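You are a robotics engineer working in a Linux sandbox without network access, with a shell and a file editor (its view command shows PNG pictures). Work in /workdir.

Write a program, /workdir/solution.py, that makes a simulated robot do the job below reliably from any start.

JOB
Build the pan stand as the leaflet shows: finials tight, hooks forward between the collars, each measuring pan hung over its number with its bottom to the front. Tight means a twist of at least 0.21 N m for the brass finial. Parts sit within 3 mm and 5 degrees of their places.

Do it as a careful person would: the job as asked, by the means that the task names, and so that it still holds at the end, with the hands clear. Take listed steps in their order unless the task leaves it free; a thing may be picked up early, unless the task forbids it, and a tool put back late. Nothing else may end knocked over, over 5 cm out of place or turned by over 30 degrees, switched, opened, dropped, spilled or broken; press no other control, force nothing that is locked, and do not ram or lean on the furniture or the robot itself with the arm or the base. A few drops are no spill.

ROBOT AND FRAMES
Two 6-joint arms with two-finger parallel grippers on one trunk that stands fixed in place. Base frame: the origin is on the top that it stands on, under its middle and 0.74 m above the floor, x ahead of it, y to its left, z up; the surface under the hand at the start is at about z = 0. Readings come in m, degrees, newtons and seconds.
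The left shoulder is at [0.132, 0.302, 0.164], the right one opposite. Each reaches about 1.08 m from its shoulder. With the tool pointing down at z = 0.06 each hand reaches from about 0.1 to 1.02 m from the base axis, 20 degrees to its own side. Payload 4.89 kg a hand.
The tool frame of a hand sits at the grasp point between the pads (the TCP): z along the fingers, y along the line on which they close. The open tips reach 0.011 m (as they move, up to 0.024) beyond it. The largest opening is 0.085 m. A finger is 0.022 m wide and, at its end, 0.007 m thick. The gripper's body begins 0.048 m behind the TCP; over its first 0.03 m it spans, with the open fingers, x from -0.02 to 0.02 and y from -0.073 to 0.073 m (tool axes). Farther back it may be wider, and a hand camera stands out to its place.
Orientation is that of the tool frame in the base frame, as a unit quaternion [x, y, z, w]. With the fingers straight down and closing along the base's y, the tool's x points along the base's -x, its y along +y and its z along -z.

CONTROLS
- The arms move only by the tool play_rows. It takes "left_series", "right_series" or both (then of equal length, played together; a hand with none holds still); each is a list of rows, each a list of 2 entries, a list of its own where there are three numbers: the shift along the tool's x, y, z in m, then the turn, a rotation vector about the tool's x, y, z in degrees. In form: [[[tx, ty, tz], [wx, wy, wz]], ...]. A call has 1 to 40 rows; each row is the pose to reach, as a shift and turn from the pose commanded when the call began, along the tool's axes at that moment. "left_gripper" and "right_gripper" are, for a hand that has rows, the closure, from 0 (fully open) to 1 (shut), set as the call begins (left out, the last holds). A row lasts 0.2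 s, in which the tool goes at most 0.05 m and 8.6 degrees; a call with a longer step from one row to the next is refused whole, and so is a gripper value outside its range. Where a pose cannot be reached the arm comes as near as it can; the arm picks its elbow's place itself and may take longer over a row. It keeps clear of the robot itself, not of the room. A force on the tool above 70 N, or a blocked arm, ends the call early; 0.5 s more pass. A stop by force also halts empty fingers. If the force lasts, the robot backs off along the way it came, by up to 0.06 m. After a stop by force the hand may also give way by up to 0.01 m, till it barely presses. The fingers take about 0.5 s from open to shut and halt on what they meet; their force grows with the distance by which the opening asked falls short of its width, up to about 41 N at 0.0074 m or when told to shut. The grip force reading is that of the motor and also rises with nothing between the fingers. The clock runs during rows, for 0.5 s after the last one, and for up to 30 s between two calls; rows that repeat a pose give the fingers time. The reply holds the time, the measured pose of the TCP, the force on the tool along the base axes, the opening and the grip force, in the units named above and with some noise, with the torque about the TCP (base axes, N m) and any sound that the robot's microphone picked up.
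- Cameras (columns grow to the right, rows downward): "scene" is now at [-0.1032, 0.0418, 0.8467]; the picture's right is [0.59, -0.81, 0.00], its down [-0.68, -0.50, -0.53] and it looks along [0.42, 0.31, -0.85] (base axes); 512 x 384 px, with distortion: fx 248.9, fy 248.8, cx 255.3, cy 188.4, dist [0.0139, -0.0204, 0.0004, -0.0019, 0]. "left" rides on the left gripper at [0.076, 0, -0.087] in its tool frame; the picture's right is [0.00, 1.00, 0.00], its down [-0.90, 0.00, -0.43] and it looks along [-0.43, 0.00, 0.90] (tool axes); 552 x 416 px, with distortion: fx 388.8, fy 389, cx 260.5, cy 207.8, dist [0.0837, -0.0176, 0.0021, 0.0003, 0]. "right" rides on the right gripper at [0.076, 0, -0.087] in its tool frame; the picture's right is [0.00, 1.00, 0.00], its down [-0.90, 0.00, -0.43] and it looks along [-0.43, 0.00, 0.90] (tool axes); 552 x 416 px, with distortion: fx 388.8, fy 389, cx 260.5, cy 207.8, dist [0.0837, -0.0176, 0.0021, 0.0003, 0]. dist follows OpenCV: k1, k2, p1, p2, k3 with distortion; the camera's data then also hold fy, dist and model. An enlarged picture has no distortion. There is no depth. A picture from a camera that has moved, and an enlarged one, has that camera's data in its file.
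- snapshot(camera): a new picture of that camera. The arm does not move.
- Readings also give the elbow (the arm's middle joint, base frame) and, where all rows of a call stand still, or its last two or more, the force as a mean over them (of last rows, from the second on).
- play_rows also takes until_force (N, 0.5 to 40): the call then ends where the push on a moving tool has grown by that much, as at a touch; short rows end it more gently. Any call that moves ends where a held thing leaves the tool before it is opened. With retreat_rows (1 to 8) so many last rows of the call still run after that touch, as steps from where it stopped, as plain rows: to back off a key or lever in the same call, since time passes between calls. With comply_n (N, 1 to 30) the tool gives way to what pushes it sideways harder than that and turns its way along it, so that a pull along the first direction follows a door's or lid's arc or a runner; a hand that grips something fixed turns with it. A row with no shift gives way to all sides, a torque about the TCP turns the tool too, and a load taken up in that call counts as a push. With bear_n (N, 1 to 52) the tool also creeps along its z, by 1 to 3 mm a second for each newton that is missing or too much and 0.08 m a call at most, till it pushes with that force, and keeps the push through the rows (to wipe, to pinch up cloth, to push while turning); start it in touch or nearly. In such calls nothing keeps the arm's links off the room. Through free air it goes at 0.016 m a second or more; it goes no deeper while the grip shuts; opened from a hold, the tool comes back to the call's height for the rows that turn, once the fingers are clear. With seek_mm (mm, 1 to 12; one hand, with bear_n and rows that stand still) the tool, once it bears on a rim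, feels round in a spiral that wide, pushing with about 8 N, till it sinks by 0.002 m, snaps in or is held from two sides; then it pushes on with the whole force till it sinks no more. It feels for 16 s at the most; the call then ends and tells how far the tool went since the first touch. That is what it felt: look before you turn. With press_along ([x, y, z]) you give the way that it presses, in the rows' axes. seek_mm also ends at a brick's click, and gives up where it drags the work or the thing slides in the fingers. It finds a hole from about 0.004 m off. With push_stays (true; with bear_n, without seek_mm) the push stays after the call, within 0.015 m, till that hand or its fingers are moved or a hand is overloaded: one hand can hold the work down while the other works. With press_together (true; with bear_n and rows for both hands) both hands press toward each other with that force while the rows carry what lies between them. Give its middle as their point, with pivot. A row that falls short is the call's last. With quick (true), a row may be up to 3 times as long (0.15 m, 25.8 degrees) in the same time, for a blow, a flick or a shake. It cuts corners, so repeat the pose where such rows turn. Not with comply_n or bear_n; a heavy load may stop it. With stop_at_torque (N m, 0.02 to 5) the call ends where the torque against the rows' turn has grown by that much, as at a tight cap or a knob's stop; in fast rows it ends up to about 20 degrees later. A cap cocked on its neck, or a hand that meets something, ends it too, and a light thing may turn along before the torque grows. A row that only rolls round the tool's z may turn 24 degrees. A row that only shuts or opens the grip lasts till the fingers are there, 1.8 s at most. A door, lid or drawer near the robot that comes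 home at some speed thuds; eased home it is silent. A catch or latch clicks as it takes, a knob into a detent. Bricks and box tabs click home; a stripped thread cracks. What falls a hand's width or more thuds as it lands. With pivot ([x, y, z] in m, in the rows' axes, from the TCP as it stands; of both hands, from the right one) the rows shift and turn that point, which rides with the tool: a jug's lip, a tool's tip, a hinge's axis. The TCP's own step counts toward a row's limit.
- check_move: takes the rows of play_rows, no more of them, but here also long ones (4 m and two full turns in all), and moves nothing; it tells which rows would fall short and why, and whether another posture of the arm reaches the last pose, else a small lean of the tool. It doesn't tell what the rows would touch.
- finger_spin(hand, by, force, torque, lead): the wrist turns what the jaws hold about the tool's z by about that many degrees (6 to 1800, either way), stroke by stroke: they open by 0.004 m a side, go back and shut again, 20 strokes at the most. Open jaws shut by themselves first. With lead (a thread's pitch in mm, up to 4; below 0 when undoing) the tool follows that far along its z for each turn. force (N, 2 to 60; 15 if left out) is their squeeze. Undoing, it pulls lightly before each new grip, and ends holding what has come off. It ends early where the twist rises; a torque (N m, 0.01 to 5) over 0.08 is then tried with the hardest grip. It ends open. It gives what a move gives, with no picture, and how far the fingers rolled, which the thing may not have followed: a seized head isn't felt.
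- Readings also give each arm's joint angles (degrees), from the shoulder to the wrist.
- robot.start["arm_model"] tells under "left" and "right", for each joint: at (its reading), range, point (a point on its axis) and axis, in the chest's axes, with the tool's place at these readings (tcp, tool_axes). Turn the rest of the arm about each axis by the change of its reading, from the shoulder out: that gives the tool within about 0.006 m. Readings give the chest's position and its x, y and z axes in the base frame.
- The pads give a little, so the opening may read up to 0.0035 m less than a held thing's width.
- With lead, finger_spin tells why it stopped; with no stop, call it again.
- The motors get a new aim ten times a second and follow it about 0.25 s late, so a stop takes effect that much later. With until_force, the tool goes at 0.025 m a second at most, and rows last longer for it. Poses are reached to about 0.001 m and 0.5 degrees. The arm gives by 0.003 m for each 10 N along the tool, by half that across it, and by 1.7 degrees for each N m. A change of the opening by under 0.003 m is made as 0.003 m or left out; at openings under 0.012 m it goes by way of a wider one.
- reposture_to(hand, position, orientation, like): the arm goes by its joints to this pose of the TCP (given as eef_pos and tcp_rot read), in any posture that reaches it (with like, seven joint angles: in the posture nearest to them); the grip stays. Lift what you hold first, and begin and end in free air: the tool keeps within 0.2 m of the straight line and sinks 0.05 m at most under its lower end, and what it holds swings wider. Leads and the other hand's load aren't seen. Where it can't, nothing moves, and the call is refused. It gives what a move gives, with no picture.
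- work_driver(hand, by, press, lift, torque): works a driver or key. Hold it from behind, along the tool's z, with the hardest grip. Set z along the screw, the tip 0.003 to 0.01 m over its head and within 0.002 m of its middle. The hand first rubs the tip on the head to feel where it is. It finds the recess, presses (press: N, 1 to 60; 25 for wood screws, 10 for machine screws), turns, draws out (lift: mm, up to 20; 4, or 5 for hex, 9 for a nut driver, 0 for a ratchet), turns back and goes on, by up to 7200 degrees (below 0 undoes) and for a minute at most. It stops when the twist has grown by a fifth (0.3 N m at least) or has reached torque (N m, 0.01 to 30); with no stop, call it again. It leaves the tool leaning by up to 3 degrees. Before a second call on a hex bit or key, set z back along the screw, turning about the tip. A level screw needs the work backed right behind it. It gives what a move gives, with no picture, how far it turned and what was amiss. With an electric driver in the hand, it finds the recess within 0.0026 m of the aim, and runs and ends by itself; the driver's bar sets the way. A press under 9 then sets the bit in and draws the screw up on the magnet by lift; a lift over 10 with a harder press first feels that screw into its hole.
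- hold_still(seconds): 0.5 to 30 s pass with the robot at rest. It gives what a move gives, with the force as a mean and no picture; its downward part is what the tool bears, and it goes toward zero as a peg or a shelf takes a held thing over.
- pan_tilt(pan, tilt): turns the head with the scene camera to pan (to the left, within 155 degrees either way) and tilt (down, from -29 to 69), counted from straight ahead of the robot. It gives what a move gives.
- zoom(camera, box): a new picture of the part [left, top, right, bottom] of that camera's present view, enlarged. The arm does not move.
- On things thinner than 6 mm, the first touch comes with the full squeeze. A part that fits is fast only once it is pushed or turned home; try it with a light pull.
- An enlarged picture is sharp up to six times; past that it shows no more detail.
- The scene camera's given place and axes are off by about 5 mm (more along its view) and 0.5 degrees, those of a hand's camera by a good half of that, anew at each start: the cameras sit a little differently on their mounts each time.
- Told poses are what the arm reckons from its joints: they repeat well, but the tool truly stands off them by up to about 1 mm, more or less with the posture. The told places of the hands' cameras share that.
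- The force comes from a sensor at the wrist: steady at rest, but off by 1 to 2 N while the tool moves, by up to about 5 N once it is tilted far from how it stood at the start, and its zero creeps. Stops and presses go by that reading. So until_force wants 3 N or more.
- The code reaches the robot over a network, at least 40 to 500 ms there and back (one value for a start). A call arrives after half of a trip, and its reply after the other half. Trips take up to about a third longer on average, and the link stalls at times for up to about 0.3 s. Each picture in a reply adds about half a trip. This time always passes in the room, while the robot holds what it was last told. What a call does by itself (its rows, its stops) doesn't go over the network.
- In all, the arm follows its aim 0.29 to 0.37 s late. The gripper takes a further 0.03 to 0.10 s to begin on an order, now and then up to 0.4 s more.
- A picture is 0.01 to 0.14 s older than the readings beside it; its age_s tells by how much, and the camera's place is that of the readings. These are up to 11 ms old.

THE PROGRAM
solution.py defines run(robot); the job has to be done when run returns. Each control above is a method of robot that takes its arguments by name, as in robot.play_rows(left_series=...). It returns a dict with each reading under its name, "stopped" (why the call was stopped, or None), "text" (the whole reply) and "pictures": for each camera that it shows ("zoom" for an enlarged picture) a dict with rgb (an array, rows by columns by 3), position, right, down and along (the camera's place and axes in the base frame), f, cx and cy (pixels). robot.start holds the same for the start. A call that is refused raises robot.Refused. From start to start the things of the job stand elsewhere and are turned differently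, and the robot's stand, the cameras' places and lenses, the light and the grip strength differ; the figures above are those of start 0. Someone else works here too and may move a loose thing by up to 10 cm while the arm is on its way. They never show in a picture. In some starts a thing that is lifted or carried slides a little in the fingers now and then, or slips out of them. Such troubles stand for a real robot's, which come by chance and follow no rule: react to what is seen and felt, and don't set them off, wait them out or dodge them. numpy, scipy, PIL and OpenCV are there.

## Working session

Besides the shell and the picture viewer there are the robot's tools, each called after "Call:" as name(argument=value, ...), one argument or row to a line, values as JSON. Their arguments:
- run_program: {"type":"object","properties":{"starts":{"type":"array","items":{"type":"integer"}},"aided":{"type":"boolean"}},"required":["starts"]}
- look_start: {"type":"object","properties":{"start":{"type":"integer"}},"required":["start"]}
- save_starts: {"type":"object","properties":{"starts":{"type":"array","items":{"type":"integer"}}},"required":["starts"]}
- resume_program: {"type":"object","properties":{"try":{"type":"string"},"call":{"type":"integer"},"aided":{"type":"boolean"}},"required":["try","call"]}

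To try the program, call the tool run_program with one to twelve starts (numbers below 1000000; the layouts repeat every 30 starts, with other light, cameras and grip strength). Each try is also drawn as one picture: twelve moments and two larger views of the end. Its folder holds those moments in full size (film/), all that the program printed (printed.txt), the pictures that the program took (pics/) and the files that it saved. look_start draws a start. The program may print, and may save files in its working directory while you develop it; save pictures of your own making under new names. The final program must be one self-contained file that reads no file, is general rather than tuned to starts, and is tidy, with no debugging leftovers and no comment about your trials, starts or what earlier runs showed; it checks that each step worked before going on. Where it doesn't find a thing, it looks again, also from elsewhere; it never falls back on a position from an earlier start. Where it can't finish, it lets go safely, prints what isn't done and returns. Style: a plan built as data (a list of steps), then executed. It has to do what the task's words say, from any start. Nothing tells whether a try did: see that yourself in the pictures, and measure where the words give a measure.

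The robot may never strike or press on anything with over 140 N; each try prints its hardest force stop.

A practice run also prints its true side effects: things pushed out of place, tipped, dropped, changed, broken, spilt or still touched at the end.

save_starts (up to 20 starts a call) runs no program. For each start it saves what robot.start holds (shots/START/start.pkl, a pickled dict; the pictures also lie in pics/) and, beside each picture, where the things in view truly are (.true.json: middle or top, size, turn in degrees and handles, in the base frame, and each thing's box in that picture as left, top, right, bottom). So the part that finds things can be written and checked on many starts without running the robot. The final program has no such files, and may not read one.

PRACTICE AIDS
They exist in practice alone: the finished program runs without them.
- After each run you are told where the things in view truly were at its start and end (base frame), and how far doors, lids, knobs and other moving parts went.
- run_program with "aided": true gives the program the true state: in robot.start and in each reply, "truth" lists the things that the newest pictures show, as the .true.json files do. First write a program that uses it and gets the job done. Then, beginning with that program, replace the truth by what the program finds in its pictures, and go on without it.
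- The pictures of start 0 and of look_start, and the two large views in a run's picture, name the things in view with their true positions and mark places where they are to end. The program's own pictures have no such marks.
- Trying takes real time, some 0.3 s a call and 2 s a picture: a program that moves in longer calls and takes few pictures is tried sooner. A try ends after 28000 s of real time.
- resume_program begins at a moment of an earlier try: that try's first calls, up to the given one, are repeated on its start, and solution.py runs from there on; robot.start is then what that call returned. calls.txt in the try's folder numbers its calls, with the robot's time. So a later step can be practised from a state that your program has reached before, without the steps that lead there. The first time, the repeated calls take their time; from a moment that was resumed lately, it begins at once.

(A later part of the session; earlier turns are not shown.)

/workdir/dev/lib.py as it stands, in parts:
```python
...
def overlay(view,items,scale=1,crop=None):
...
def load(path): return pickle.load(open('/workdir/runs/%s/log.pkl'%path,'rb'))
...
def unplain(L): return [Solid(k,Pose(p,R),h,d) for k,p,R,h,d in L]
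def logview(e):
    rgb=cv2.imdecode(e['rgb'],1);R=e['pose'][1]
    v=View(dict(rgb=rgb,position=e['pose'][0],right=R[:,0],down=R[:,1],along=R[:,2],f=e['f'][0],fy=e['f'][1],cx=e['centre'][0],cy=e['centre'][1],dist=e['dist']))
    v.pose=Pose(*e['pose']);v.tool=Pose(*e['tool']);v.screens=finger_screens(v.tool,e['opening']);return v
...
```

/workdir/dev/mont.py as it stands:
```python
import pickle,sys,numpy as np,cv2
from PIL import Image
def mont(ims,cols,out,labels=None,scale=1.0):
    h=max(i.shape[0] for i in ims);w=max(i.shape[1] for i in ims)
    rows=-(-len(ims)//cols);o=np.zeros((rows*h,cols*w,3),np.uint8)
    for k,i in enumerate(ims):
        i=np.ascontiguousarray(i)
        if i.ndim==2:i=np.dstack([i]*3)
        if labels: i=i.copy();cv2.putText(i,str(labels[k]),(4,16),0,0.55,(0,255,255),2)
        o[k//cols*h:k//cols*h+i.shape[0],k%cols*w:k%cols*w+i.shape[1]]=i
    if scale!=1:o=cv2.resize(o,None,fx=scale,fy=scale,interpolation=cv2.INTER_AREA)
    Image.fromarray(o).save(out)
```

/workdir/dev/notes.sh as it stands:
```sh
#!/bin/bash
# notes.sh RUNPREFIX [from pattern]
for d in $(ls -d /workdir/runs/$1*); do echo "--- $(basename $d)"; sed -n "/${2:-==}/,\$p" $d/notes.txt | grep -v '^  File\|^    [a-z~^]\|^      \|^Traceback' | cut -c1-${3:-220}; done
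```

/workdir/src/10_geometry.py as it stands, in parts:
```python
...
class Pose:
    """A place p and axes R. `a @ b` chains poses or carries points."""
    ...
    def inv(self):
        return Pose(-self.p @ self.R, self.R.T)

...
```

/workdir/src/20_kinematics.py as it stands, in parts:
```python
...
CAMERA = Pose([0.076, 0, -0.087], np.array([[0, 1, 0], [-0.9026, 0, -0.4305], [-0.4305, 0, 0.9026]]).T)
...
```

Call:
run_program(
  starts=[2,19,29],
)

```text
start 2: the program ran to its end; ended at 267 s after 131 calls; force stops 0; side effects: ps rail is still touched; picture: runs/022_start2/film.png
truly, at the start (base frame, m): limestone foot middle [0.281, 0.524, 0.024], turned 97.0 degrees; square brass post middle [0.287, 0.134, 0.123], turned 90.0 degrees; square brass post middle [0.286, 0.234, 0.123], turned 90.0 degrees; collared brass rail middle [0.47, 0.52, 0.025], turned 90.0 degrees; saddle hook middle [0.401, 0.112, 0.049], turned 90.0 degrees; saddle hook middle [0.401, 0.16, 0.049], turned 90.0 degrees; saddle hook middle [0.401, 0.208, 0.049], turned 90.0 degrees; saddle hook middle [0.4, 0.256, 0.049], turned 90.0 degrees; tiny measuring pan middle [0.298, 0.8, 0.024], turned -90.0 degrees; small measuring pan middle [0.456, 0.9, 0.026], turned -90.0 degrees; medium measuring pan middle [0.298, 0.9, 0.028], turned -90.0 degrees; large measuring pan middle [0.456, 0.8, 0.029], turned -90.0 degrees; brass finial middle [0.493, 0.146, 0.027], turned 14.0 degrees; brass finial middle [0.481, 0.235, 0.027], turned 90.0 degrees; pan board middle [0.375, 0.85, 0.006], turned 90.0 degrees; hook board middle [0.386, 0.184, 0.037], turned 90.0 degrees
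truly, at the end (base frame, m): limestone foot middle [0.337, 0.523, 0.024], turned 98.0 degrees; square brass post middle [0.359, 0.365, 0.132], turned 98.0 degrees; collared brass rail middle [0.383, 0.365, 0.272], turned 0.0 degrees; saddle hook middle [0.401, 0.112, 0.049], turned 90.0 degrees; saddle hook middle [0.401, 0.16, 0.049], turned 90.0 degrees; saddle hook middle [0.401, 0.208, 0.049], turned 90.0 degrees; saddle hook middle [0.4, 0.256, 0.049], turned 90.0 degrees; small measuring pan middle [0.456, 0.9, 0.026], turned -90.0 degrees; large measuring pan middle [0.456, 0.8, 0.029], turned -90.0 degrees; brass finial middle [0.493, 0.146, 0.027], turned 14.0 degrees; brass finial middle [0.481, 0.235, 0.027], turned 90.0 degrees; hook board middle [0.386, 0.184, 0.037], turned 90.0 degrees; rail board middle [0.47, 0.52, 0.009], turned 90.0 degrees
rail | Not done: rail, finial 1, finial 2, hook 1, hook 2, hook 3, hook 4, 25 ml pan, 40 ml pan, 60 ml pan, 80 ml pan
END clock 266 real 173 calls 131 pics 50

start 19: the program ran to its end; ended at 235 s after 124 calls; force stops 0; side effects: none; picture: runs/022_start19/film.png
truly, at the start (base frame, m): limestone foot middle [0.289, 0.414, 0.024], turned 82.0 degrees; square brass post middle [0.285, 0.035, 0.123], turned 90.0 degrees; square brass post middle [0.285, 0.135, 0.123], turned 90.0 degrees; collared brass rail middle [0.497, 0.412, 0.025], turned 84.0 degrees; saddle hook middle [0.399, 0.013, 0.049], turned 90.0 degrees; saddle hook middle [0.399, 0.061, 0.049], turned 90.0 degrees; saddle hook middle [0.399, 0.109, 0.049], turned 90.0 degrees; saddle hook middle [0.399, 0.157, 0.049], turned 90.0 degrees; small measuring pan middle [0.457, 0.809, 0.026], turned -85.0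 degrees; large measuring pan middle [0.465, 0.709, 0.029], turned -85.0 degrees; brass finial middle [0.48, 0.035, 0.027], turned 90.0 degrees; brass finial middle [0.48, 0.135, 0.027], turned 90.0 degrees; hook board middle [0.385, 0.085, 0.037], turned 90.0 degrees; rail board middle [0.497, 0.412, 0.009], turned 84.0 degrees; pan board middle [0.38, 0.752, 0.006], turned 95.0 degrees
truly, at the end (base frame, m): limestone foot middle [0.361, 0.414, 0.024], turned 93.0 degrees; square brass post middle [0.368, 0.254, 0.132], turned 93.0 degrees; collared brass rail middle [0.361, 0.413, 0.228], turned 93.0 degrees; saddle hook middle [0.399, 0.013, 0.049], turned 90.0 degrees; saddle hook middle [0.399, 0.061, 0.049], turned 90.0 degrees; saddle hook middle [0.399, 0.109, 0.049], turned 90.0 degrees; saddle hook middle [0.399, 0.157, 0.049], turned 90.0 degrees; brass finial middle [0.48, 0.035, 0.027], turned 90.0 degrees; brass finial middle [0.48, 0.135, 0.027], turned 90.0 degrees; rail board middle [0.497, 0.412, 0.009], turned 84.0 degrees; hook board middle [0.385, 0.085, 0.037], turned 90.0 degrees
rail |    refit rail [44] 0.76  [-3.3  0.  -1.1] mm [-0.12 -1.25 -1.44] deg
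END clock 235 real 147 calls 124 pics 45

start 29: the program ran to its end; ended at 256 s after 124 calls; force stops 0; side effects: none; picture: runs/022_start29/film.png
truly, at the start (base frame, m): limestone foot middle [0.285, 0.407, 0.024], turned 91.0 degrees; square brass post middle [0.312, 0.021, 0.123], turned 92.0 degrees; square brass post middle [0.308, 0.121, 0.123], turned 92.0 degrees; collared brass rail middle [0.447, 0.42, 0.025], turned 89.0 degrees; saddle hook middle [0.427, 0.003, 0.049], turned 92.0 degrees; saddle hook middle [0.425, 0.051, 0.049], turned 92.0 degrees; saddle hook middle [0.423, 0.099, 0.049], turned 92.0 degrees; saddle hook middle [0.422, 0.147, 0.049], turned 92.0 degrees; large measuring pan middle [0.46, 0.729, 0.029], turned -85.0 degrees; brass finial middle [0.516, 0.012, 0.027], turned -98.0 degrees; brass finial middle [0.503, 0.128, 0.027], turned 92.0 degrees; hook board middle [0.41, 0.075, 0.037], turned 92.0 degrees; rail board middle [0.447, 0.42, 0.009], turned 89.0 degrees; pan board middle [0.375, 0.772, 0.006], turned 95.0 degrees
truly, at the end (base frame, m): limestone foot middle [0.334, 0.396, 0.024], turned 89.0 degrees; square brass post middle [0.337, 0.556, 0.132], turned 89.0 degrees; square brass post middle [0.331, 0.236, 0.132], turned 89.0 degrees; collared brass rail middle [0.335, 0.395, 0.228], turned 89.0 degrees; saddle hook middle [0.427, 0.003, 0.049], turned 92.0 degrees; saddle hook middle [0.425, 0.051, 0.049], turned 92.0 degrees; saddle hook middle [0.423, 0.099, 0.049], turned 92.0 degrees; saddle hook middle [0.422, 0.147, 0.049], turned 92.0 degrees; brass finial middle [0.516, 0.012, 0.027], turned -98.0 degrees; brass finial middle [0.503, 0.128, 0.027], turned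 92.0 degrees; rail board middle [0.447, 0.42, 0.009], turned 89.0 degrees; hook board middle [0.41, 0.075, 0.037], turned 92.0 degrees
rail |    refit rail [45] 0.67  [-4.5  0.  -0.1] mm [-0.15 -0.49 -0.08] deg
END clock 256 real 162 calls 124 pics 46
```

```bash
cd /workdir; sed -i 's/\\|^    \[a-z~^\]\\|^      /\\|^    [a-z~^][a-z~^_.]*[(. ~^]\\|^       /' dev/notes.sh; dev/notes.sh 022 "== 9"; grep -h "inspect\|short" runs/022*/notes.txt | head -20
```

```text
--- 022_start19
== 9 rail #87 t=182
   refit post 1 [30, 31] 0.84  [0.1 0.1 0. ] mm [-0.55 -1.19 -0.22] deg
   refit post 2 [32, 33] 0.83  [-0.  0.  0.] mm [-0.02 -1.11 -0.26] deg
   studs [-0.0046 -0.159   0.244 ] [-0.0043  0.1611  0.244 ]
   rail 0.54 [497.6 411.6  24.6] mm [-5.73 -0.66  0.03] deg [0.7960955653689222, 0.07733807240033423]
   refit rail [40] 0.64  [-0.7 -0.3 -1.5] mm [ 0.1   0.42 -1.69] deg
   refit rail [41] 0.64  [-0.  -0.1  0.2] mm [-0.01  0.24  0.35] deg
   refit rail [40, 41] 0.64  [ 0.   0.  -0.1] mm [ 0.01  0.01 -0.16] deg
   inspect 43 [0.71] [-0.1  1.1  0.5] mm [-0.26  0.1  -0.08] deg
    None [-0.7  0.  -1.8] [-0.04, -0.1, -0.05]
    None [-1.   0.  -1.8] [-0.03, -0.14, -0.06]
    None [-0.5  0.2 -1.8] [-0.09, -0.07, -0.01]
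   #121 play_rows | stopped in row 8 (left hand): touch
   short -0.0004583016362786907 [-1.5  0.1 -0.8]
   refit rail [44] 0.76  [-3.3  0.  -1.1] mm [-0.12 -1.25 -1.44] deg
--- 022_start2
== 9 rail #91 t=202
   refit post 1 [32, 33] 0.85  [-0.   0.1  0. ] mm [-0.28 -0.92 -0.23] deg
   refit post 2 [34, 35] 0.84  [0. 0. 0.] mm [-0.12 -0.73 -0.34] deg
   studs [-0.0036 -0.159   0.244 ] [-0.0028  0.1614  0.244 ]
   rail 0.62 [470.5 520.2  24.4] mm [-0.03 -0.1   0.2 ] deg [0.8028768824774347, 0.07907982363086032]
   refit rail [42] 0.70  [-0.9  0.4 -0.6] mm [0.11 0.25 0.89] deg
   refit rail [43] 0.66  [0.3 0.  0.6] mm [-0.14  0.06 -0.46] deg
   refit rail [42, 43] 0.66  [-0.2 -0.   0.1] mm [ 0.13  0.06 -0.1 ] deg
   inspect 45 [0.66] [-0.2 -0.3 -1.6] mm [-0.05 -0.06 -0.11] deg
    None [-0.8 -0.2  4.2] [-0.32, -0.07, 0.03]
    None [-0.9  0.   4.1] [-0.35, -0.07, 0.03]
   #121 play_rows | stopped in row 3 (left hand): touch
   #122 play_rows | stopped in row 4 (left hand): touch
   #123 play_rows | stopped in row 7 (left hand): touch
   short 0.010303490088253653 [-0.2  0.3  1. ]
rail: the rail does not go onto the studs
== 9 rail #124 t=257
   refit post 1 [46, 47] 0.16 FAILED [0. 0. 0.] mm [-0.39  0.21 -1.62] deg
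rail: the post 1 is not in its socket
== 9 rail #128 t=264
   refit post 1 [48, 49] 0.16 FAILED [0. 0. 0.] mm [-0.31  1.11 -1.35] deg
rail: the post 1 is not in its socket
Not done: rail, finial 1, finial 2, hook 1, hook 2, hook 3, hook 4, 25 ml pan, 40 ml pan, 60 ml pan, 80 ml pan
--- 022_start29
== 9 rail #89 t=197
   refit post 1 [31, 32] 0.86  [-0.1 -0.1  0. ] mm [-0.3  -1.33 -0.23] deg
   refit post 2 [33, 34] 0.85  [ 0.  0. -0.] mm [ 0.   -1.21 -0.27] deg
   studs [-0.0052 -0.1592  0.2439] [-0.0046  0.1611  0.2439]
   rail 0.56 [446.9 420.   25.1] mm [-1.37  0.05 -0.19] deg [0.7748104505331708, 0.08519593160777135]
   refit rail [41] 0.51  [-0.3 -1.  -1.1] mm [-0.02 -0.5  -0.17] deg
   refit rail [42] 0.50  [-0.3  0.3 -0.6] mm [-0.03  0.13 -0.26] deg
   refit rail [41, 42] 0.52  [ 0.3 -0.1  0.4] mm [ 0.03 -1.63  0.09] deg
   inspect 44 [0.52] [0.1 0.4 0.1] mm [ 0.09  0.   -1.09] deg
    None [ 2.4 -0.2 -2.7] [0.04, 0.28, 0.18]
    None [ 2.5 -0.1 -2.7] [0.02, 0.29, 0.19]
    None [ 1.7  0.2 -3.2] [0.03, 0.21, 0.13]
   #121 play_rows | stopped in row 8 (left hand): touch
   short 0.00027575204521609886 [ 1.5  0.3 -2.9]
   refit rail [45] 0.67  [-4.5  0.  -0.1] mm [-0.15 -0.49 -0.08] deg
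   inspect 21 [0.74] [-0.1  0.3 -0. ] mm [-0.11  0.22  0.16] deg
   short -0.0008850620558641734 [-2.2  0.8  1.3]
   inspect 28 [0.74] [-0.8  0.   1.1] mm [-0.02  0.2   0.04] deg
   short -0.001520832847542973 [-2.1  1.2  0.7]
   inspect 43 [0.71] [-0.1  1.1  0.5] mm [-0.26  0.1  -0.08] deg
   short -0.0004583016362786907 [-1.5  0.1 -0.8]
   inspect 22 [0.73] [-0.1  0.4 -1.5] mm [-0.06  0.2   0.09] deg
   short -0.00019674746718533961 [-0.7 -0.6  1.7]
   inspect 30 [0.72] [-0.8  0.6 -1.9] mm [-0.35  0.41  0.15] deg
   short -0.002031842705594311 [-0.3 -0.5  1.5]
   inspect 45 [0.66] [-0.2 -0.3 -1.6] mm [-0.05 -0.06 -0.11] deg
   short 0.010303490088253653 [-0.2  0.3  1. ]
   inspect 21 [0.66] [-0.6  0.3 -1.8] mm [-0.19  0.42  0.09] deg
   short 0.00039445357328927316 [2.1 2.5 0.7]
   inspect 29 [0.71] [-0.8  0.5 -1. ] mm [-0.27  0.31  0.18] deg
   short -0.0012154605053056808 [1.1 2.2 1.4]
   inspect 44 [0.52] [0.1 0.4 0.1] mm [ 0.09  0.   -1.09] deg
   short 0.00027575204521609886 [ 1.5  0.3 -2.9]
```

```bash
cd /workdir/dev; python3 - <<'E'
from lib import *
ims=[];lab=[]
for run,n in (('022_start2',45),('022_start19',43),('022_start29',44)):
    L=load(run);e=L[n];v=logview(e);v.twin=logview(L[n-1]);sh,p0,p1,scr=e['fits'][0]
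    ims.append(overlay(v,[(unplain(sh),Pose(*p1))],2)[:,330:750]);lab.append(run);print(Pose(*e['tool']))
    ims.append(cv2.resize(v.rgb,None,fx=2,fy=2,interpolation=cv2.INTER_CUBIC)[:,400:660]);lab.append('')
cv2.imwrite('/workdir/pics/a.png',np.hstack(ims)[...,::-1])
E
```

```text
[342.1 524.1 290.5] mm [-82.19 -14.59 179.  ] deg
[365.  412.3 289.8] mm [  92.54  -15.23 -178.79] deg
[339.6 394.8 289.7] mm [  88.37  -25.3  -178.64] deg
```

View /workdir/pics/a.png

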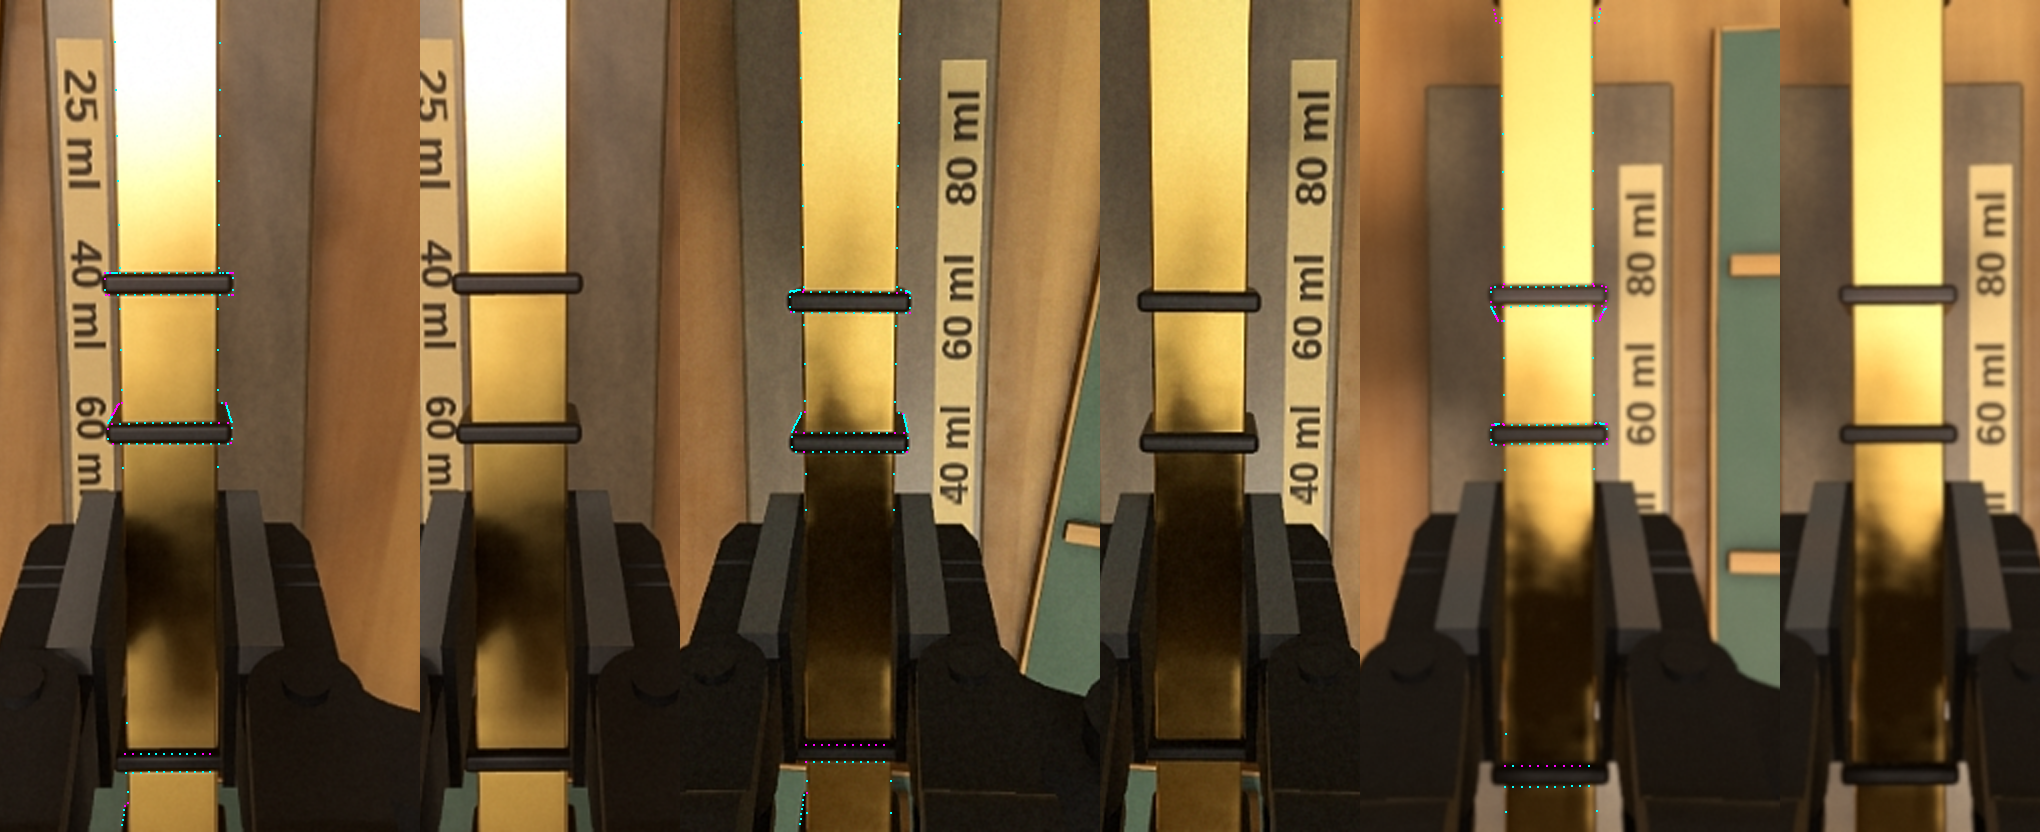

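```bash
cd /workdir/dev; python3 - <<'E'
from lib import *
for run in ('022_start19','022_start29'):
    S=pickle.load(open('../runs/%s/states.pkl'%run,'rb'))
    for k in (6,7,9,10):
        st=S[k];print(run,k,{n:Pose(*st['parts'][n]) for n in ('foot','post 1','post 2','rail')})
    print(CAMERA.inv()@Pose(*st['poses']['mount']))
    L=load(run)
    for n in (21,22,28,29,30,32): print(n,L[n]['step'],Pose(*L[n]['tool']),Pose(*L[n]['fits'][-1][2]))
E
grep "refit foot" ../runs/022_start19/notes.txt
```

```text
022_start19 6 {'foot': [360.2 413.4  -1.5] mm [2.78 1.12 0.26] deg, 'post 1': [287.1 133.1   9.5] mm [-0.05 -0.08 -0.04] deg, 'post 2': [287.   33.1   9.5] mm [-0.05 -0.08 -0.04] deg, 'rail': [499.3 409.4  22.6] mm [-5.73 -0.37  0.11] deg}
022_start19 7 {'foot': [360.4 413.6  -1.5] mm [2.67 1.12 0.25] deg, 'post 1': [367.2 253.6  19.8] mm [3.22 0.29 0.05] deg, 'post 2': [287.   33.1   9.5] mm [-0.05 -0.08 -0.04] deg, 'rail': [499.3 409.4  22.6] mm [-5.73 -0.37  0.11] deg}
022_start19 9 {'foot': [360.4 413.6  -1.5] mm [2.91 1.11 0.26] deg, 'post 1': [367.8 253.7  19.8] mm [3.46 0.29 0.06] deg, 'post 2': [351.4 573.7  21.2] mm [2.59 0.34 0.14] deg, 'rail': [499.3 409.4  22.6] mm [-5.73 -0.37  0.11] deg}
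022_start19 10 {'foot': [360.4 413.6  -1.5] mm [2.91 1.11 0.26] deg, 'post 1': [369.  253.8  19.8] mm [ 2.35 -0.07  0.03] deg, 'post 2': [352.7 573.4  21.2] mm [ 2.88  0.   -0.01] deg, 'rail': [361.5 412.7 226.4] mm [ 2.78 -0.13 -1.19] deg}
[ 3.3 -0.1 -3.3] mm [-0.12  0.07  0.14] deg
21 post 1 [372.9 252.2 241.3] mm [-177.13  -26.12  179.81] deg [360.4 413.6  -1.5] mm [2.67 1.12 0.25] deg
22 post 1 [397.6 253.8 259.6] mm [-176.98  -26.12  179.65] deg [367.2 253.6  19.8] mm [3.22 0.29 0.05] deg
28 post 2 [357.6 572.8 242.1] mm [-177.23  -25.9   179.72] deg [360.4 413.6  -1.5] mm [2.91 1.11 0.26] deg
29 post 2 [384.  574.3 259.6] mm [-177.16  -26.13  179.93] deg [351.4 573.7  21.2] mm [2.59 0.34 0.14] deg
30 rail [393.6 253.7 290.2] mm [179.9  -24.96 179.9 ] deg [369.  253.8  19.8] mm [ 2.35 -0.07  0.03] deg
32 rail [378.1 572.8 290.9] mm [ 179.85  -24.96 -179.85] deg [352.7 573.4  21.2] mm [ 2.88  0.   -0.01] deg
022_start29 6 {'foot': [333.5 396.4  -2.1] mm [-1.08  1.34  0.39] deg, 'post 1': [303.4 121.9  11.7] mm [ 2.19 -0.05 -0.3 ] deg, 'post 2': [307.2  21.9  12.2] mm [ 2.19 -0.05 -0.3 ] deg, 'rail': [441.3 420.1  26.9] mm [-1.16 -3.06 -0.18] deg}
022_start29 7 {'foot': [334.2 396.2  -2.1] mm [-1.29  1.34  0.39] deg, 'post 1': [330.9 236.4  18.8] mm [-1.21  0.11  0.1 ] deg, 'post 2': [307.2  21.9  12.2] mm [ 2.19 -0.05 -0.3 ] deg, 'rail': [441.3 420.1  26.9] mm [-1.16 -3.06 -0.18] deg}
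022_start29 9 {'foot': [333.5 396.6  -2.1] mm [-0.9   1.33  0.39] deg, 'post 1': [331.3 236.8  18.8] mm [-0.82  0.1   0.11] deg, 'post 2': [335.6 555.4  21. ] mm [-1.3   0.37 -0.05] deg, 'rail': [441.3 420.1  26.9] mm [-1.16 -3.06 -0.18] deg}
022_start29 10 {'foot': [333.5 396.6  -2.1] mm [-0.9   1.33  0.39] deg, 'post 1': [331.4 236.4  18.8] mm [-1.21  0.01  0.16] deg, 'post 2': [336.6 556.5  21. ] mm [-0.9   0.13  0.12] deg, 'rail': [334.3 395.  226.8] mm [-1.05  0.85  0.31] deg}
[0.5 1.3 1.9] mm [ 0.21  0.01 -0.53] deg
21 post 1 [336.2 234.9 239.9] mm [179.3  -26.35 179.46] deg [334.2 396.2  -2.1] mm [-1.29  1.34  0.39] deg
22 post 1 [360.8 234.4 261.2] mm [179.09 -26.24 179.86] deg [330.9 236.4  18.8] mm [-1.21  0.11  0.1 ] deg
28 post 2 [343.7 553.9 241.7] mm [179.08 -26.49 179.39] deg [333.5 396.6  -2.1] mm [-0.9   1.33  0.39] deg
29 post 2 [343.7 553.9 241.7] mm [179.08 -26.49 179.39] deg [333.5 396.6  -2.1] mm [-0.9   1.33  0.39] deg
30 post 2 [366.4 554.6 261.7] mm [179.4  -25.88 179.55] deg [335.6 555.4  21. ] mm [-1.3   0.37 -0.05] deg
32 rail [357. 236. 289.] mm [180.   -25.07 180.  ] deg [331.4 236.4  18.8] mm [-1.21  0.01  0.16] deg
   refit foot [10] 0.87  [0.1 0.1 0. ] mm [-0.08  0.    0.  ] deg
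   refit foot [11] 0.79  [ 0.1 -0.3  0. ] mm [-0.04  0.    0.  ] deg
   refit foot [10, 11] 0.81  [-0.1  0.1  0. ] mm [0.05 0.   0.  ] deg
   refit foot [12] 0.83  [-0.7  0.1 -0. ] mm [-0.06  0.    0.  ] deg
   refit foot [13] 0.73  [ 0.4 -0.4  0. ] mm [0.18 0.   0.  ] deg
   refit foot [14] 0.72  [-0.5  0.2  0. ] mm [-0.13  0.    0.  ] deg
   refit foot [13, 14] 0.72  [ 0.2 -0.1  0. ] mm [0.06 0.   0.  ] deg
   refit foot [15] 0.79  [ 1.1  0.1 -0. ] mm [0.36 0.   0.  ] deg
```

```bash
cd /workdir; ls; wc -l src/*.py dev/*.py; cat src/10_geometry.py src/15_shapes.py src/20_kinematics.py
```

```text
dev
pics
runs
shots
solution.py
src
start0
    95 src/10_geometry.py
   116 src/15_shapes.py
    98 src/20_kinematics.py
   146 src/30_motion.py
   202 src/40_vision.py
    90 src/50_parts.py
   174 src/60_bench.py
   122 src/70_handling.py
   260 src/80_job.py
    22 dev/base0.py
    37 dev/base1.py
    20 dev/cam.py
    63 dev/clear.py
    97 dev/debug.py
     4 dev/ed.py
    34 dev/explore1.py
    31 dev/kin.py
    23 dev/layouts.py
    88 dev/lib.py
    14 dev/mk.py
    12 dev/mont.py
    10 dev/show.py
    43 dev/t_fine.py
    24 dev/t_prec.py
    48 dev/t_survey.py
     6 dev/v1.py
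    15 dev/v10.py
    23 dev/v11.py
    19 dev/v12.py
    10 dev/v13.py
     9 dev/v14.py
     4 dev/v2.py
    17 dev/v20.py
    19 dev/v3.py
    21 dev/v4.py
    37 dev/v5.py
    43 dev/v6.py
    21 dev/v7.py
    10 dev/v8.py
    14 dev/v9.py
  2141 total
import itertools

import cv2
import numpy as np
from scipy.spatial.transform import Rotation

X, Y, Z = np.eye(3)


class Trouble(Exception):
    """A step did not work out."""


class Slipped(Trouble):
    """What the hand held has left it."""


# ---------------------------------------------------------------- geometry

def unit(v):
    v = np.asarray(v, float)
    return v / np.linalg.norm(v, axis=-1, keepdims=True)


def turn(axis, degrees):
    return Rotation.from_rotvec(np.asarray(axis, float) * degrees, degrees=True).as_matrix()


def angle(a, b):
    return float(np.degrees(np.arccos(np.clip(unit(a) @ unit(b), -1, 1))))


def wrap(degrees, period=360):
    return (degrees + period / 2) % period - period / 2


class Pose:
    """A place p and axes R. `a @ b` chains poses or carries points."""

    def __init__(self, p=(0, 0, 0), R=None):
        self.p = np.array(p, float)
        self.R = np.eye(3) if R is None else np.array(R, float)

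    def __matmul__(self, other):
        if isinstance(other, Pose):
            return Pose(self @ other.p, self.R @ other.R)
        return np.asarray(other, float) @ self.R.T + self.p

    def inv(self):
        return Pose(-self.p @ self.R, self.R.T)

    def shifted(self, by):
        return Pose(self.p + by, self.R)

    def turned(self, axis, degrees, about=None):
        about = self.p if about is None else about
        R = turn(axis, degrees)
        return Pose(about + R @ (self.p - about), R @ self.R)

    def nudged(self, by):
        """Shifted by by[:3] (mm) and turned by by[3:] (degrees), both in its own axes."""
        return self @ Pose(np.asarray(by[:3]) / 1000, turn(by[3:], 1))

    def toward(self, other, share):
        step = Rotation.from_matrix(self.R.T @ other.R).as_rotvec(degrees=True)
        return Pose(self.p + share * (other.p - self.p), self.R @ turn(step, share))

    def gap(self, other):
        """Distance (m) and turn (degrees) to another pose."""
        return (float(np.linalg.norm(other.p - self.p)),
                float(np.degrees(Rotation.from_matrix(self.R.T @ other.R).magnitude())))

    @property
    def yaw(self):
        return float(np.degrees(np.arctan2(self.R[1, 0], self.R[0, 0])))

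    def __repr__(self):
        turns = Rotation.from_matrix(self.R).as_euler('ZYX', degrees=True)
        return '%s mm %s deg' % (np.round(self.p * 1000, 1), np.round(turns, 2))


def flat(p, yaw=0.0):
    return Pose(p, turn(Z, yaw))


def down(yaw=0.0, tilt=0.0):
    """Tool axes with the fingers down. At yaw 0 they close along y and the camera is on the
    robot's side; a positive tilt leans the wrist away from the camera's side."""
    return turn(Z, yaw) @ np.diag([-1.0, 1.0, -1.0]) @ turn(Y, tilt)


def balls(a, b, radius):
    """A rod from a to b as rows of x, y, z, radius."""
    count = int(np.linalg.norm(np.subtract(b, a)) / (0.7 * radius)) + 2
    return np.c_[np.linspace(a, b, count), np.full(count, radius)]


# ---------------------------------------------------------------- shapes and their edges

def stroke(corners, step):
    """Points along a run of corners, each with the run's direction there."""
    rows = []
    for a, b in zip(corners, corners[1:]):
        a, b = np.asarray(a, float), np.asarray(b, float)
        count = int(np.clip(np.linalg.norm(b - a) / step, 1, 60))
        rows.append(np.c_[a + np.outer((np.arange(count) + 0.5) / count, b - a), np.tile(unit(b - a), (count, 1))])
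    return np.vstack(rows)


def hoop(centre, radius, step, u=X, v=Y):
    a = np.linspace(0, 2 * np.pi, int(np.clip(2 * np.pi * radius / step, 8, 90)), endpoint=False)[:, None]
    return np.c_[centre + radius * (np.cos(a) * u + np.sin(a) * v), np.cos(a) * v - np.sin(a) * u]


def slab_span(start, way, half):
    """From where to where rays run between the planes at -half and +half."""
    way = np.where(np.abs(way) < 1e-12, 1e-12, way)
    a, b = (-half - start) / way, (half - start) / way
    return np.minimum(a, b), np.maximum(a, b)


def round_span(start, way, radius):
    """From where to where rays run within a radius of the origin."""
    aa = np.maximum((way ** 2).sum(1), 1e-18)
    middle = -(start * way).sum(1) / aa
    inside = radius ** 2 - ((start + middle[:, None] * way) ** 2).sum(1)
    half = np.where(inside > 0, np.sqrt(np.abs(inside) / aa), -1)
    return middle - half, middle + half


class Solid:
    """A box, rod (round its z) or ball in a part's frame. Flat ones are marks that hide nothing."""

    def __init__(self, kind, pose, half, drawn=True):
        self.kind, self.pose, self.half, self.drawn = kind, pose, np.array(half, float), drawn

    def edges(self, eye, step):
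        (a, b, h), eye = self.half, self.pose.inv() @ eye
        levels = {-h, h}
        if self.kind == 'box':
            corners = [(a, b), (-a, b), (-a, -b), (a, -b), (a, b)]
            rows = [stroke([(*c, z) for c in corners], step) for z in levels]
            rows += [stroke([(*c, -h), (*c, h)], step) for c in corners[:4] if h]
        elif self.kind == 'rod':
            rows = [hoop(z * Z, a, step) for z in levels if 2 * a > min(step * 3, h)]
            far = np.hypot(*eye[:2])
            if not h and abs(eye[2]) < 0.35 * far:
                rows = []
            if h and far > a:
                for side in (-1, 1):
                    rim = turn(Z, side * np.degrees(np.arccos(a / far))) @ [*eye[:2] * a / far, 0]
                    rows.append(stroke([rim - h * Z, rim + h * Z], step))
        else:
            share = a / np.linalg.norm(eye)
            u = unit(np.cross(eye, [0.6, 0.8, 0.01]))
            rows = [hoop(eye * share ** 2, a * np.sqrt(1 - share ** 2), step, u, np.cross(unit(eye), u))]
        rows = np.vstack(rows + [np.zeros((0, 6))])
        return np.c_[self.pose @ rows[:, :3], rows[:, 3:] @ self.pose.R.T]

    def hides(self, points, eye):
        half = self.half - 0.00005
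        if half[2] <= 0:
            return np.zeros(len(points), bool)
        start = self.pose.inv() @ points
        way = self.pose.inv() @ eye - start
        near, far = slab_span(start, way, half)
        if self.kind != 'box':
            count = 2 if self.kind == 'rod' else 3
            near[:, 0], far[:, 0] = near[:, 1], far[:, 1] = round_span(start[:, :count], way[:, :count], half[0])
        return np.maximum(near.max(1), 0) < np.minimum(far.min(1), 1)

    def distance(self, points):
        local = np.abs((points - self.pose.p) @ self.pose.R)
        out = local - self.half
        if self.kind == 'rod':
            out = np.stack([np.hypot(local[..., 0], local[..., 1]) - self.half[0], out[..., 2]], -1)
        return np.linalg.norm(np.maximum(out, 0), axis=-1) + np.minimum(out.max(-1), 0)

    def bulk(self):
        """Balls that roughly fill the solid."""
        k = self.half.argmax()
        radius = np.delete(self.half, k).max()
        end = np.eye(3)[k] * (self.half[k] - 0.7 * radius) * (self.half[k] > radius)
        return balls(self.pose @ -end, self.pose @ end, 1.2 * radius)

    def placed(self, pose):
        return Solid(self.kind, pose @ self.pose, self.half, self.drawn)


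def block(low, high, drawn=True):
    """A box between two corners, given in mm."""
    low, high = np.array(low) / 1000, np.array(high) / 1000
    return Solid('box', Pose((low + high) / 2), np.abs(high - low) / 2, drawn)


def rod(a, b, radius, axis=Z, drawn=True):
    """A round bar from a to b in mm, or a circle about an axis if they are the same."""
    a, b = np.array(a) / 1000, np.array(b) / 1000
    length = np.linalg.norm(b - a)
    R = Rotation.align_vectors([b - a if length else axis], [Z])[0].as_matrix()
    return Solid('rod', Pose((a + b) / 2, R), [radius / 1000, radius / 1000, length / 2], drawn)


def ball(centre, radius):
    return Solid('ball', Pose(np.array(centre) / 1000), [radius / 1000] * 3)


def outline(shape, eye, step):
    """The edge points of a shape that an eye in its frame sees: place, direction, number of the solid."""
    rows = np.vstack([np.insert(solid.edges(eye, step), 6, k, axis=1) for k, solid in enumerate(shape) if solid.drawn])
    return rows[~np.any([solid.hides(rows[:, :3], eye) for solid in shape], axis=0)]

# ---------------------------------------------------------------- the left arm's model

CAMERA = Pose([0.076, 0, -0.087], np.array([[0, 1, 0], [-0.9026, 0, -0.4305], [-0.4305, 0, 0.9026]]).T)
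JOINTS = [0, 1, 3, 4, 5, 6]


class Kinematics:
    """Joint angles to poses and back, and the arm's bulk as a set of balls."""

    def __init__(self, start):
        model, chest = start['arm_model']['left'], np.array(start['chest position'])
        self.at = np.array(model['at'])[JOINTS]
        self.limits = np.array(model['range'])[JOINTS]
        self.points = np.array(model['point'])[JOINTS] + chest
        self.axes = unit(np.array(model['axis'])[JOINTS])
        axes = Rotation.from_matrix(np.array(model['tool_axes']).T).as_matrix()
        self.tool = Pose(np.array(model['tcp']) + chest, axes)
        base, shoulder, elbow, wrist, knuckle, flange = self.points
        side = -self.axes[1]
        self.offset = (knuckle - base) @ side
        upper, fore = (v - side * (v @ side) for v in (elbow - shoulder, wrist - elbow))
        self.upper, self.fore = np.linalg.norm(upper), np.linalg.norm(fore)
        self.link = abs((flange - knuckle) @ self.axes[4])
        self.hand = (self.tool.p - knuckle) @ axes[:, 2]
        centre = self.tool.p - self.hand * axes[:, 2]
        links = [(0, balls(base - 0.12 * Z, base + 0.02 * Z, 0.066)),
                 (1, balls(shoulder - 0.08 * side, shoulder + 0.018 * side, 0.064)),
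                 (1, balls(shoulder, shoulder + upper, 0.05)),
                 (2, balls(elbow + 0.01 * side, elbow + 0.14 * side, 0.062)),
                 (2, balls(elbow, wrist, 0.04)),
                 (3, balls(wrist - 0.028 * side, wrist + 0.128 * side, 0.047)),
                 (4, balls(knuckle - 0.25 * (centre - knuckle), centre, 0.046)),
                 (4, balls(centre - 0.02 * axes[:, 2], centre + 0.09 * axes[:, 2], 0.045))]
        self.link_of = np.concatenate([np.full(len(b), k) for k, b in links])
        self.arm = np.vstack([b for _, b in links])
        self.palm = np.vstack([balls([0, 0, -0.14], [0, 0, -0.085], 0.04),
                               balls([0, -0.053, -0.066], [0, 0.053, -0.066], 0.022),
                               balls([0.04, 0, -0.13], [0.076, 0, -0.1], 0.014),
                               balls([0.081, -0.008, -0.098], [0.081, 0.008, -0.098], 0.026)])

    def frames(self, q):
        """For rows of joint angles, how each link is turned and shifted from the model's stance."""
        q = np.radians(np.atleast_2d(q) - self.at)
        R, t, out = np.tile(np.eye(3), (len(q), 1, 1)), np.zeros((len(q), 3)), []
        for k in range(6):
            r = Rotation.from_rotvec(q[:, k, None] * self.axes[k]).as_matrix()
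            t = t + np.einsum('nij,nj->ni', R, self.points[k] - r @ self.points[k])
            R = R @ r
            out.append((R, t))
        return out

    def poses(self, q):
        return [Pose(t, R) @ self.tool for R, t in zip(*self.frames(q)[5])]

    def solve(self, pose):
        """The joint angles for a pose with the elbow up, or None."""
        base, z = self.points[0], pose.R[:, 2]
        centre = pose.p - self.hand * z - base
        far = np.hypot(*centre[:2])
        if far < self.offset + 0.03:
            return None
        heading = np.arctan2(centre[1], centre[0]) + np.arcsin(self.offset / far)
        out = np.array([np.cos(heading), np.sin(heading), 0])
        left = np.cross(Z, out)
        link = unit(np.cross(z, left))
        wrist = centre - self.link * link
        reach = np.hypot(wrist @ out, wrist[2])
        bend = (reach ** 2 - self.upper ** 2 - self.fore ** 2) / (2 * self.upper * self.fore)
        if abs(bend) > 0.97:
            return None
        elbow = np.arccos(bend)
        lift = np.arctan2(wrist @ out, wrist[2]) - np.arctan2(self.fore * np.sin(elbow), self.upper + self.fore * bend)
        q = np.degrees([-heading, lift, elbow, lift + elbow + np.arctan2(link[2], link @ out),
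                        np.arccos(-z @ left), np.arctan2(-link @ pose.R[:, 1], -link @ pose.R[:, 0])])
        inside = np.all(q > self.limits[:, 0] + 4) and np.all(q < self.limits[:, 1] - 4)
        return q if inside and 15 < q[4] < 165 else None

    def clearance(self, q, obstacles, load=None):
        """The least room (m, up to 0.05) between the arm, with what it carries, and the obstacles or itself."""
        frames = self.frames(q)
        hand = self.palm if load is None else np.vstack([self.palm, load])
        model = np.vstack([self.arm, np.c_[self.tool @ hand[:, :3], hand[:, 3]]])
        link_of = np.r_[self.link_of, np.full(len(hand), 5)]
        at = np.concatenate([np.einsum('nij,mj->nmi', R, model[link_of == k, :3]) + t[:, None]
                             for k, (R, t) in enumerate(frames)], axis=1)
        radius, room = model[:, 3], np.full(len(at), 0.05)
        middle = at.mean(0)
        sweep = np.linalg.norm(at - middle, axis=-1).max(0) + radius + 0.05
        for solid in obstacles:
            near = (link_of > 0) & (solid.distance(middle) < sweep)
            if near.any():
                room = np.minimum(room, (solid.distance(at[:, near]) - radius[near]).min(1))
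        for a, b in ((link_of <= 1, link_of >= 3), (link_of == 2, link_of == 5)):
            apart = np.linalg.norm(at[:, a, None] - at[:, None, b], axis=-1) - radius[a, None] - radius[b]
            room = np.minimum(room, apart.min((1, 2)))
        return room
```

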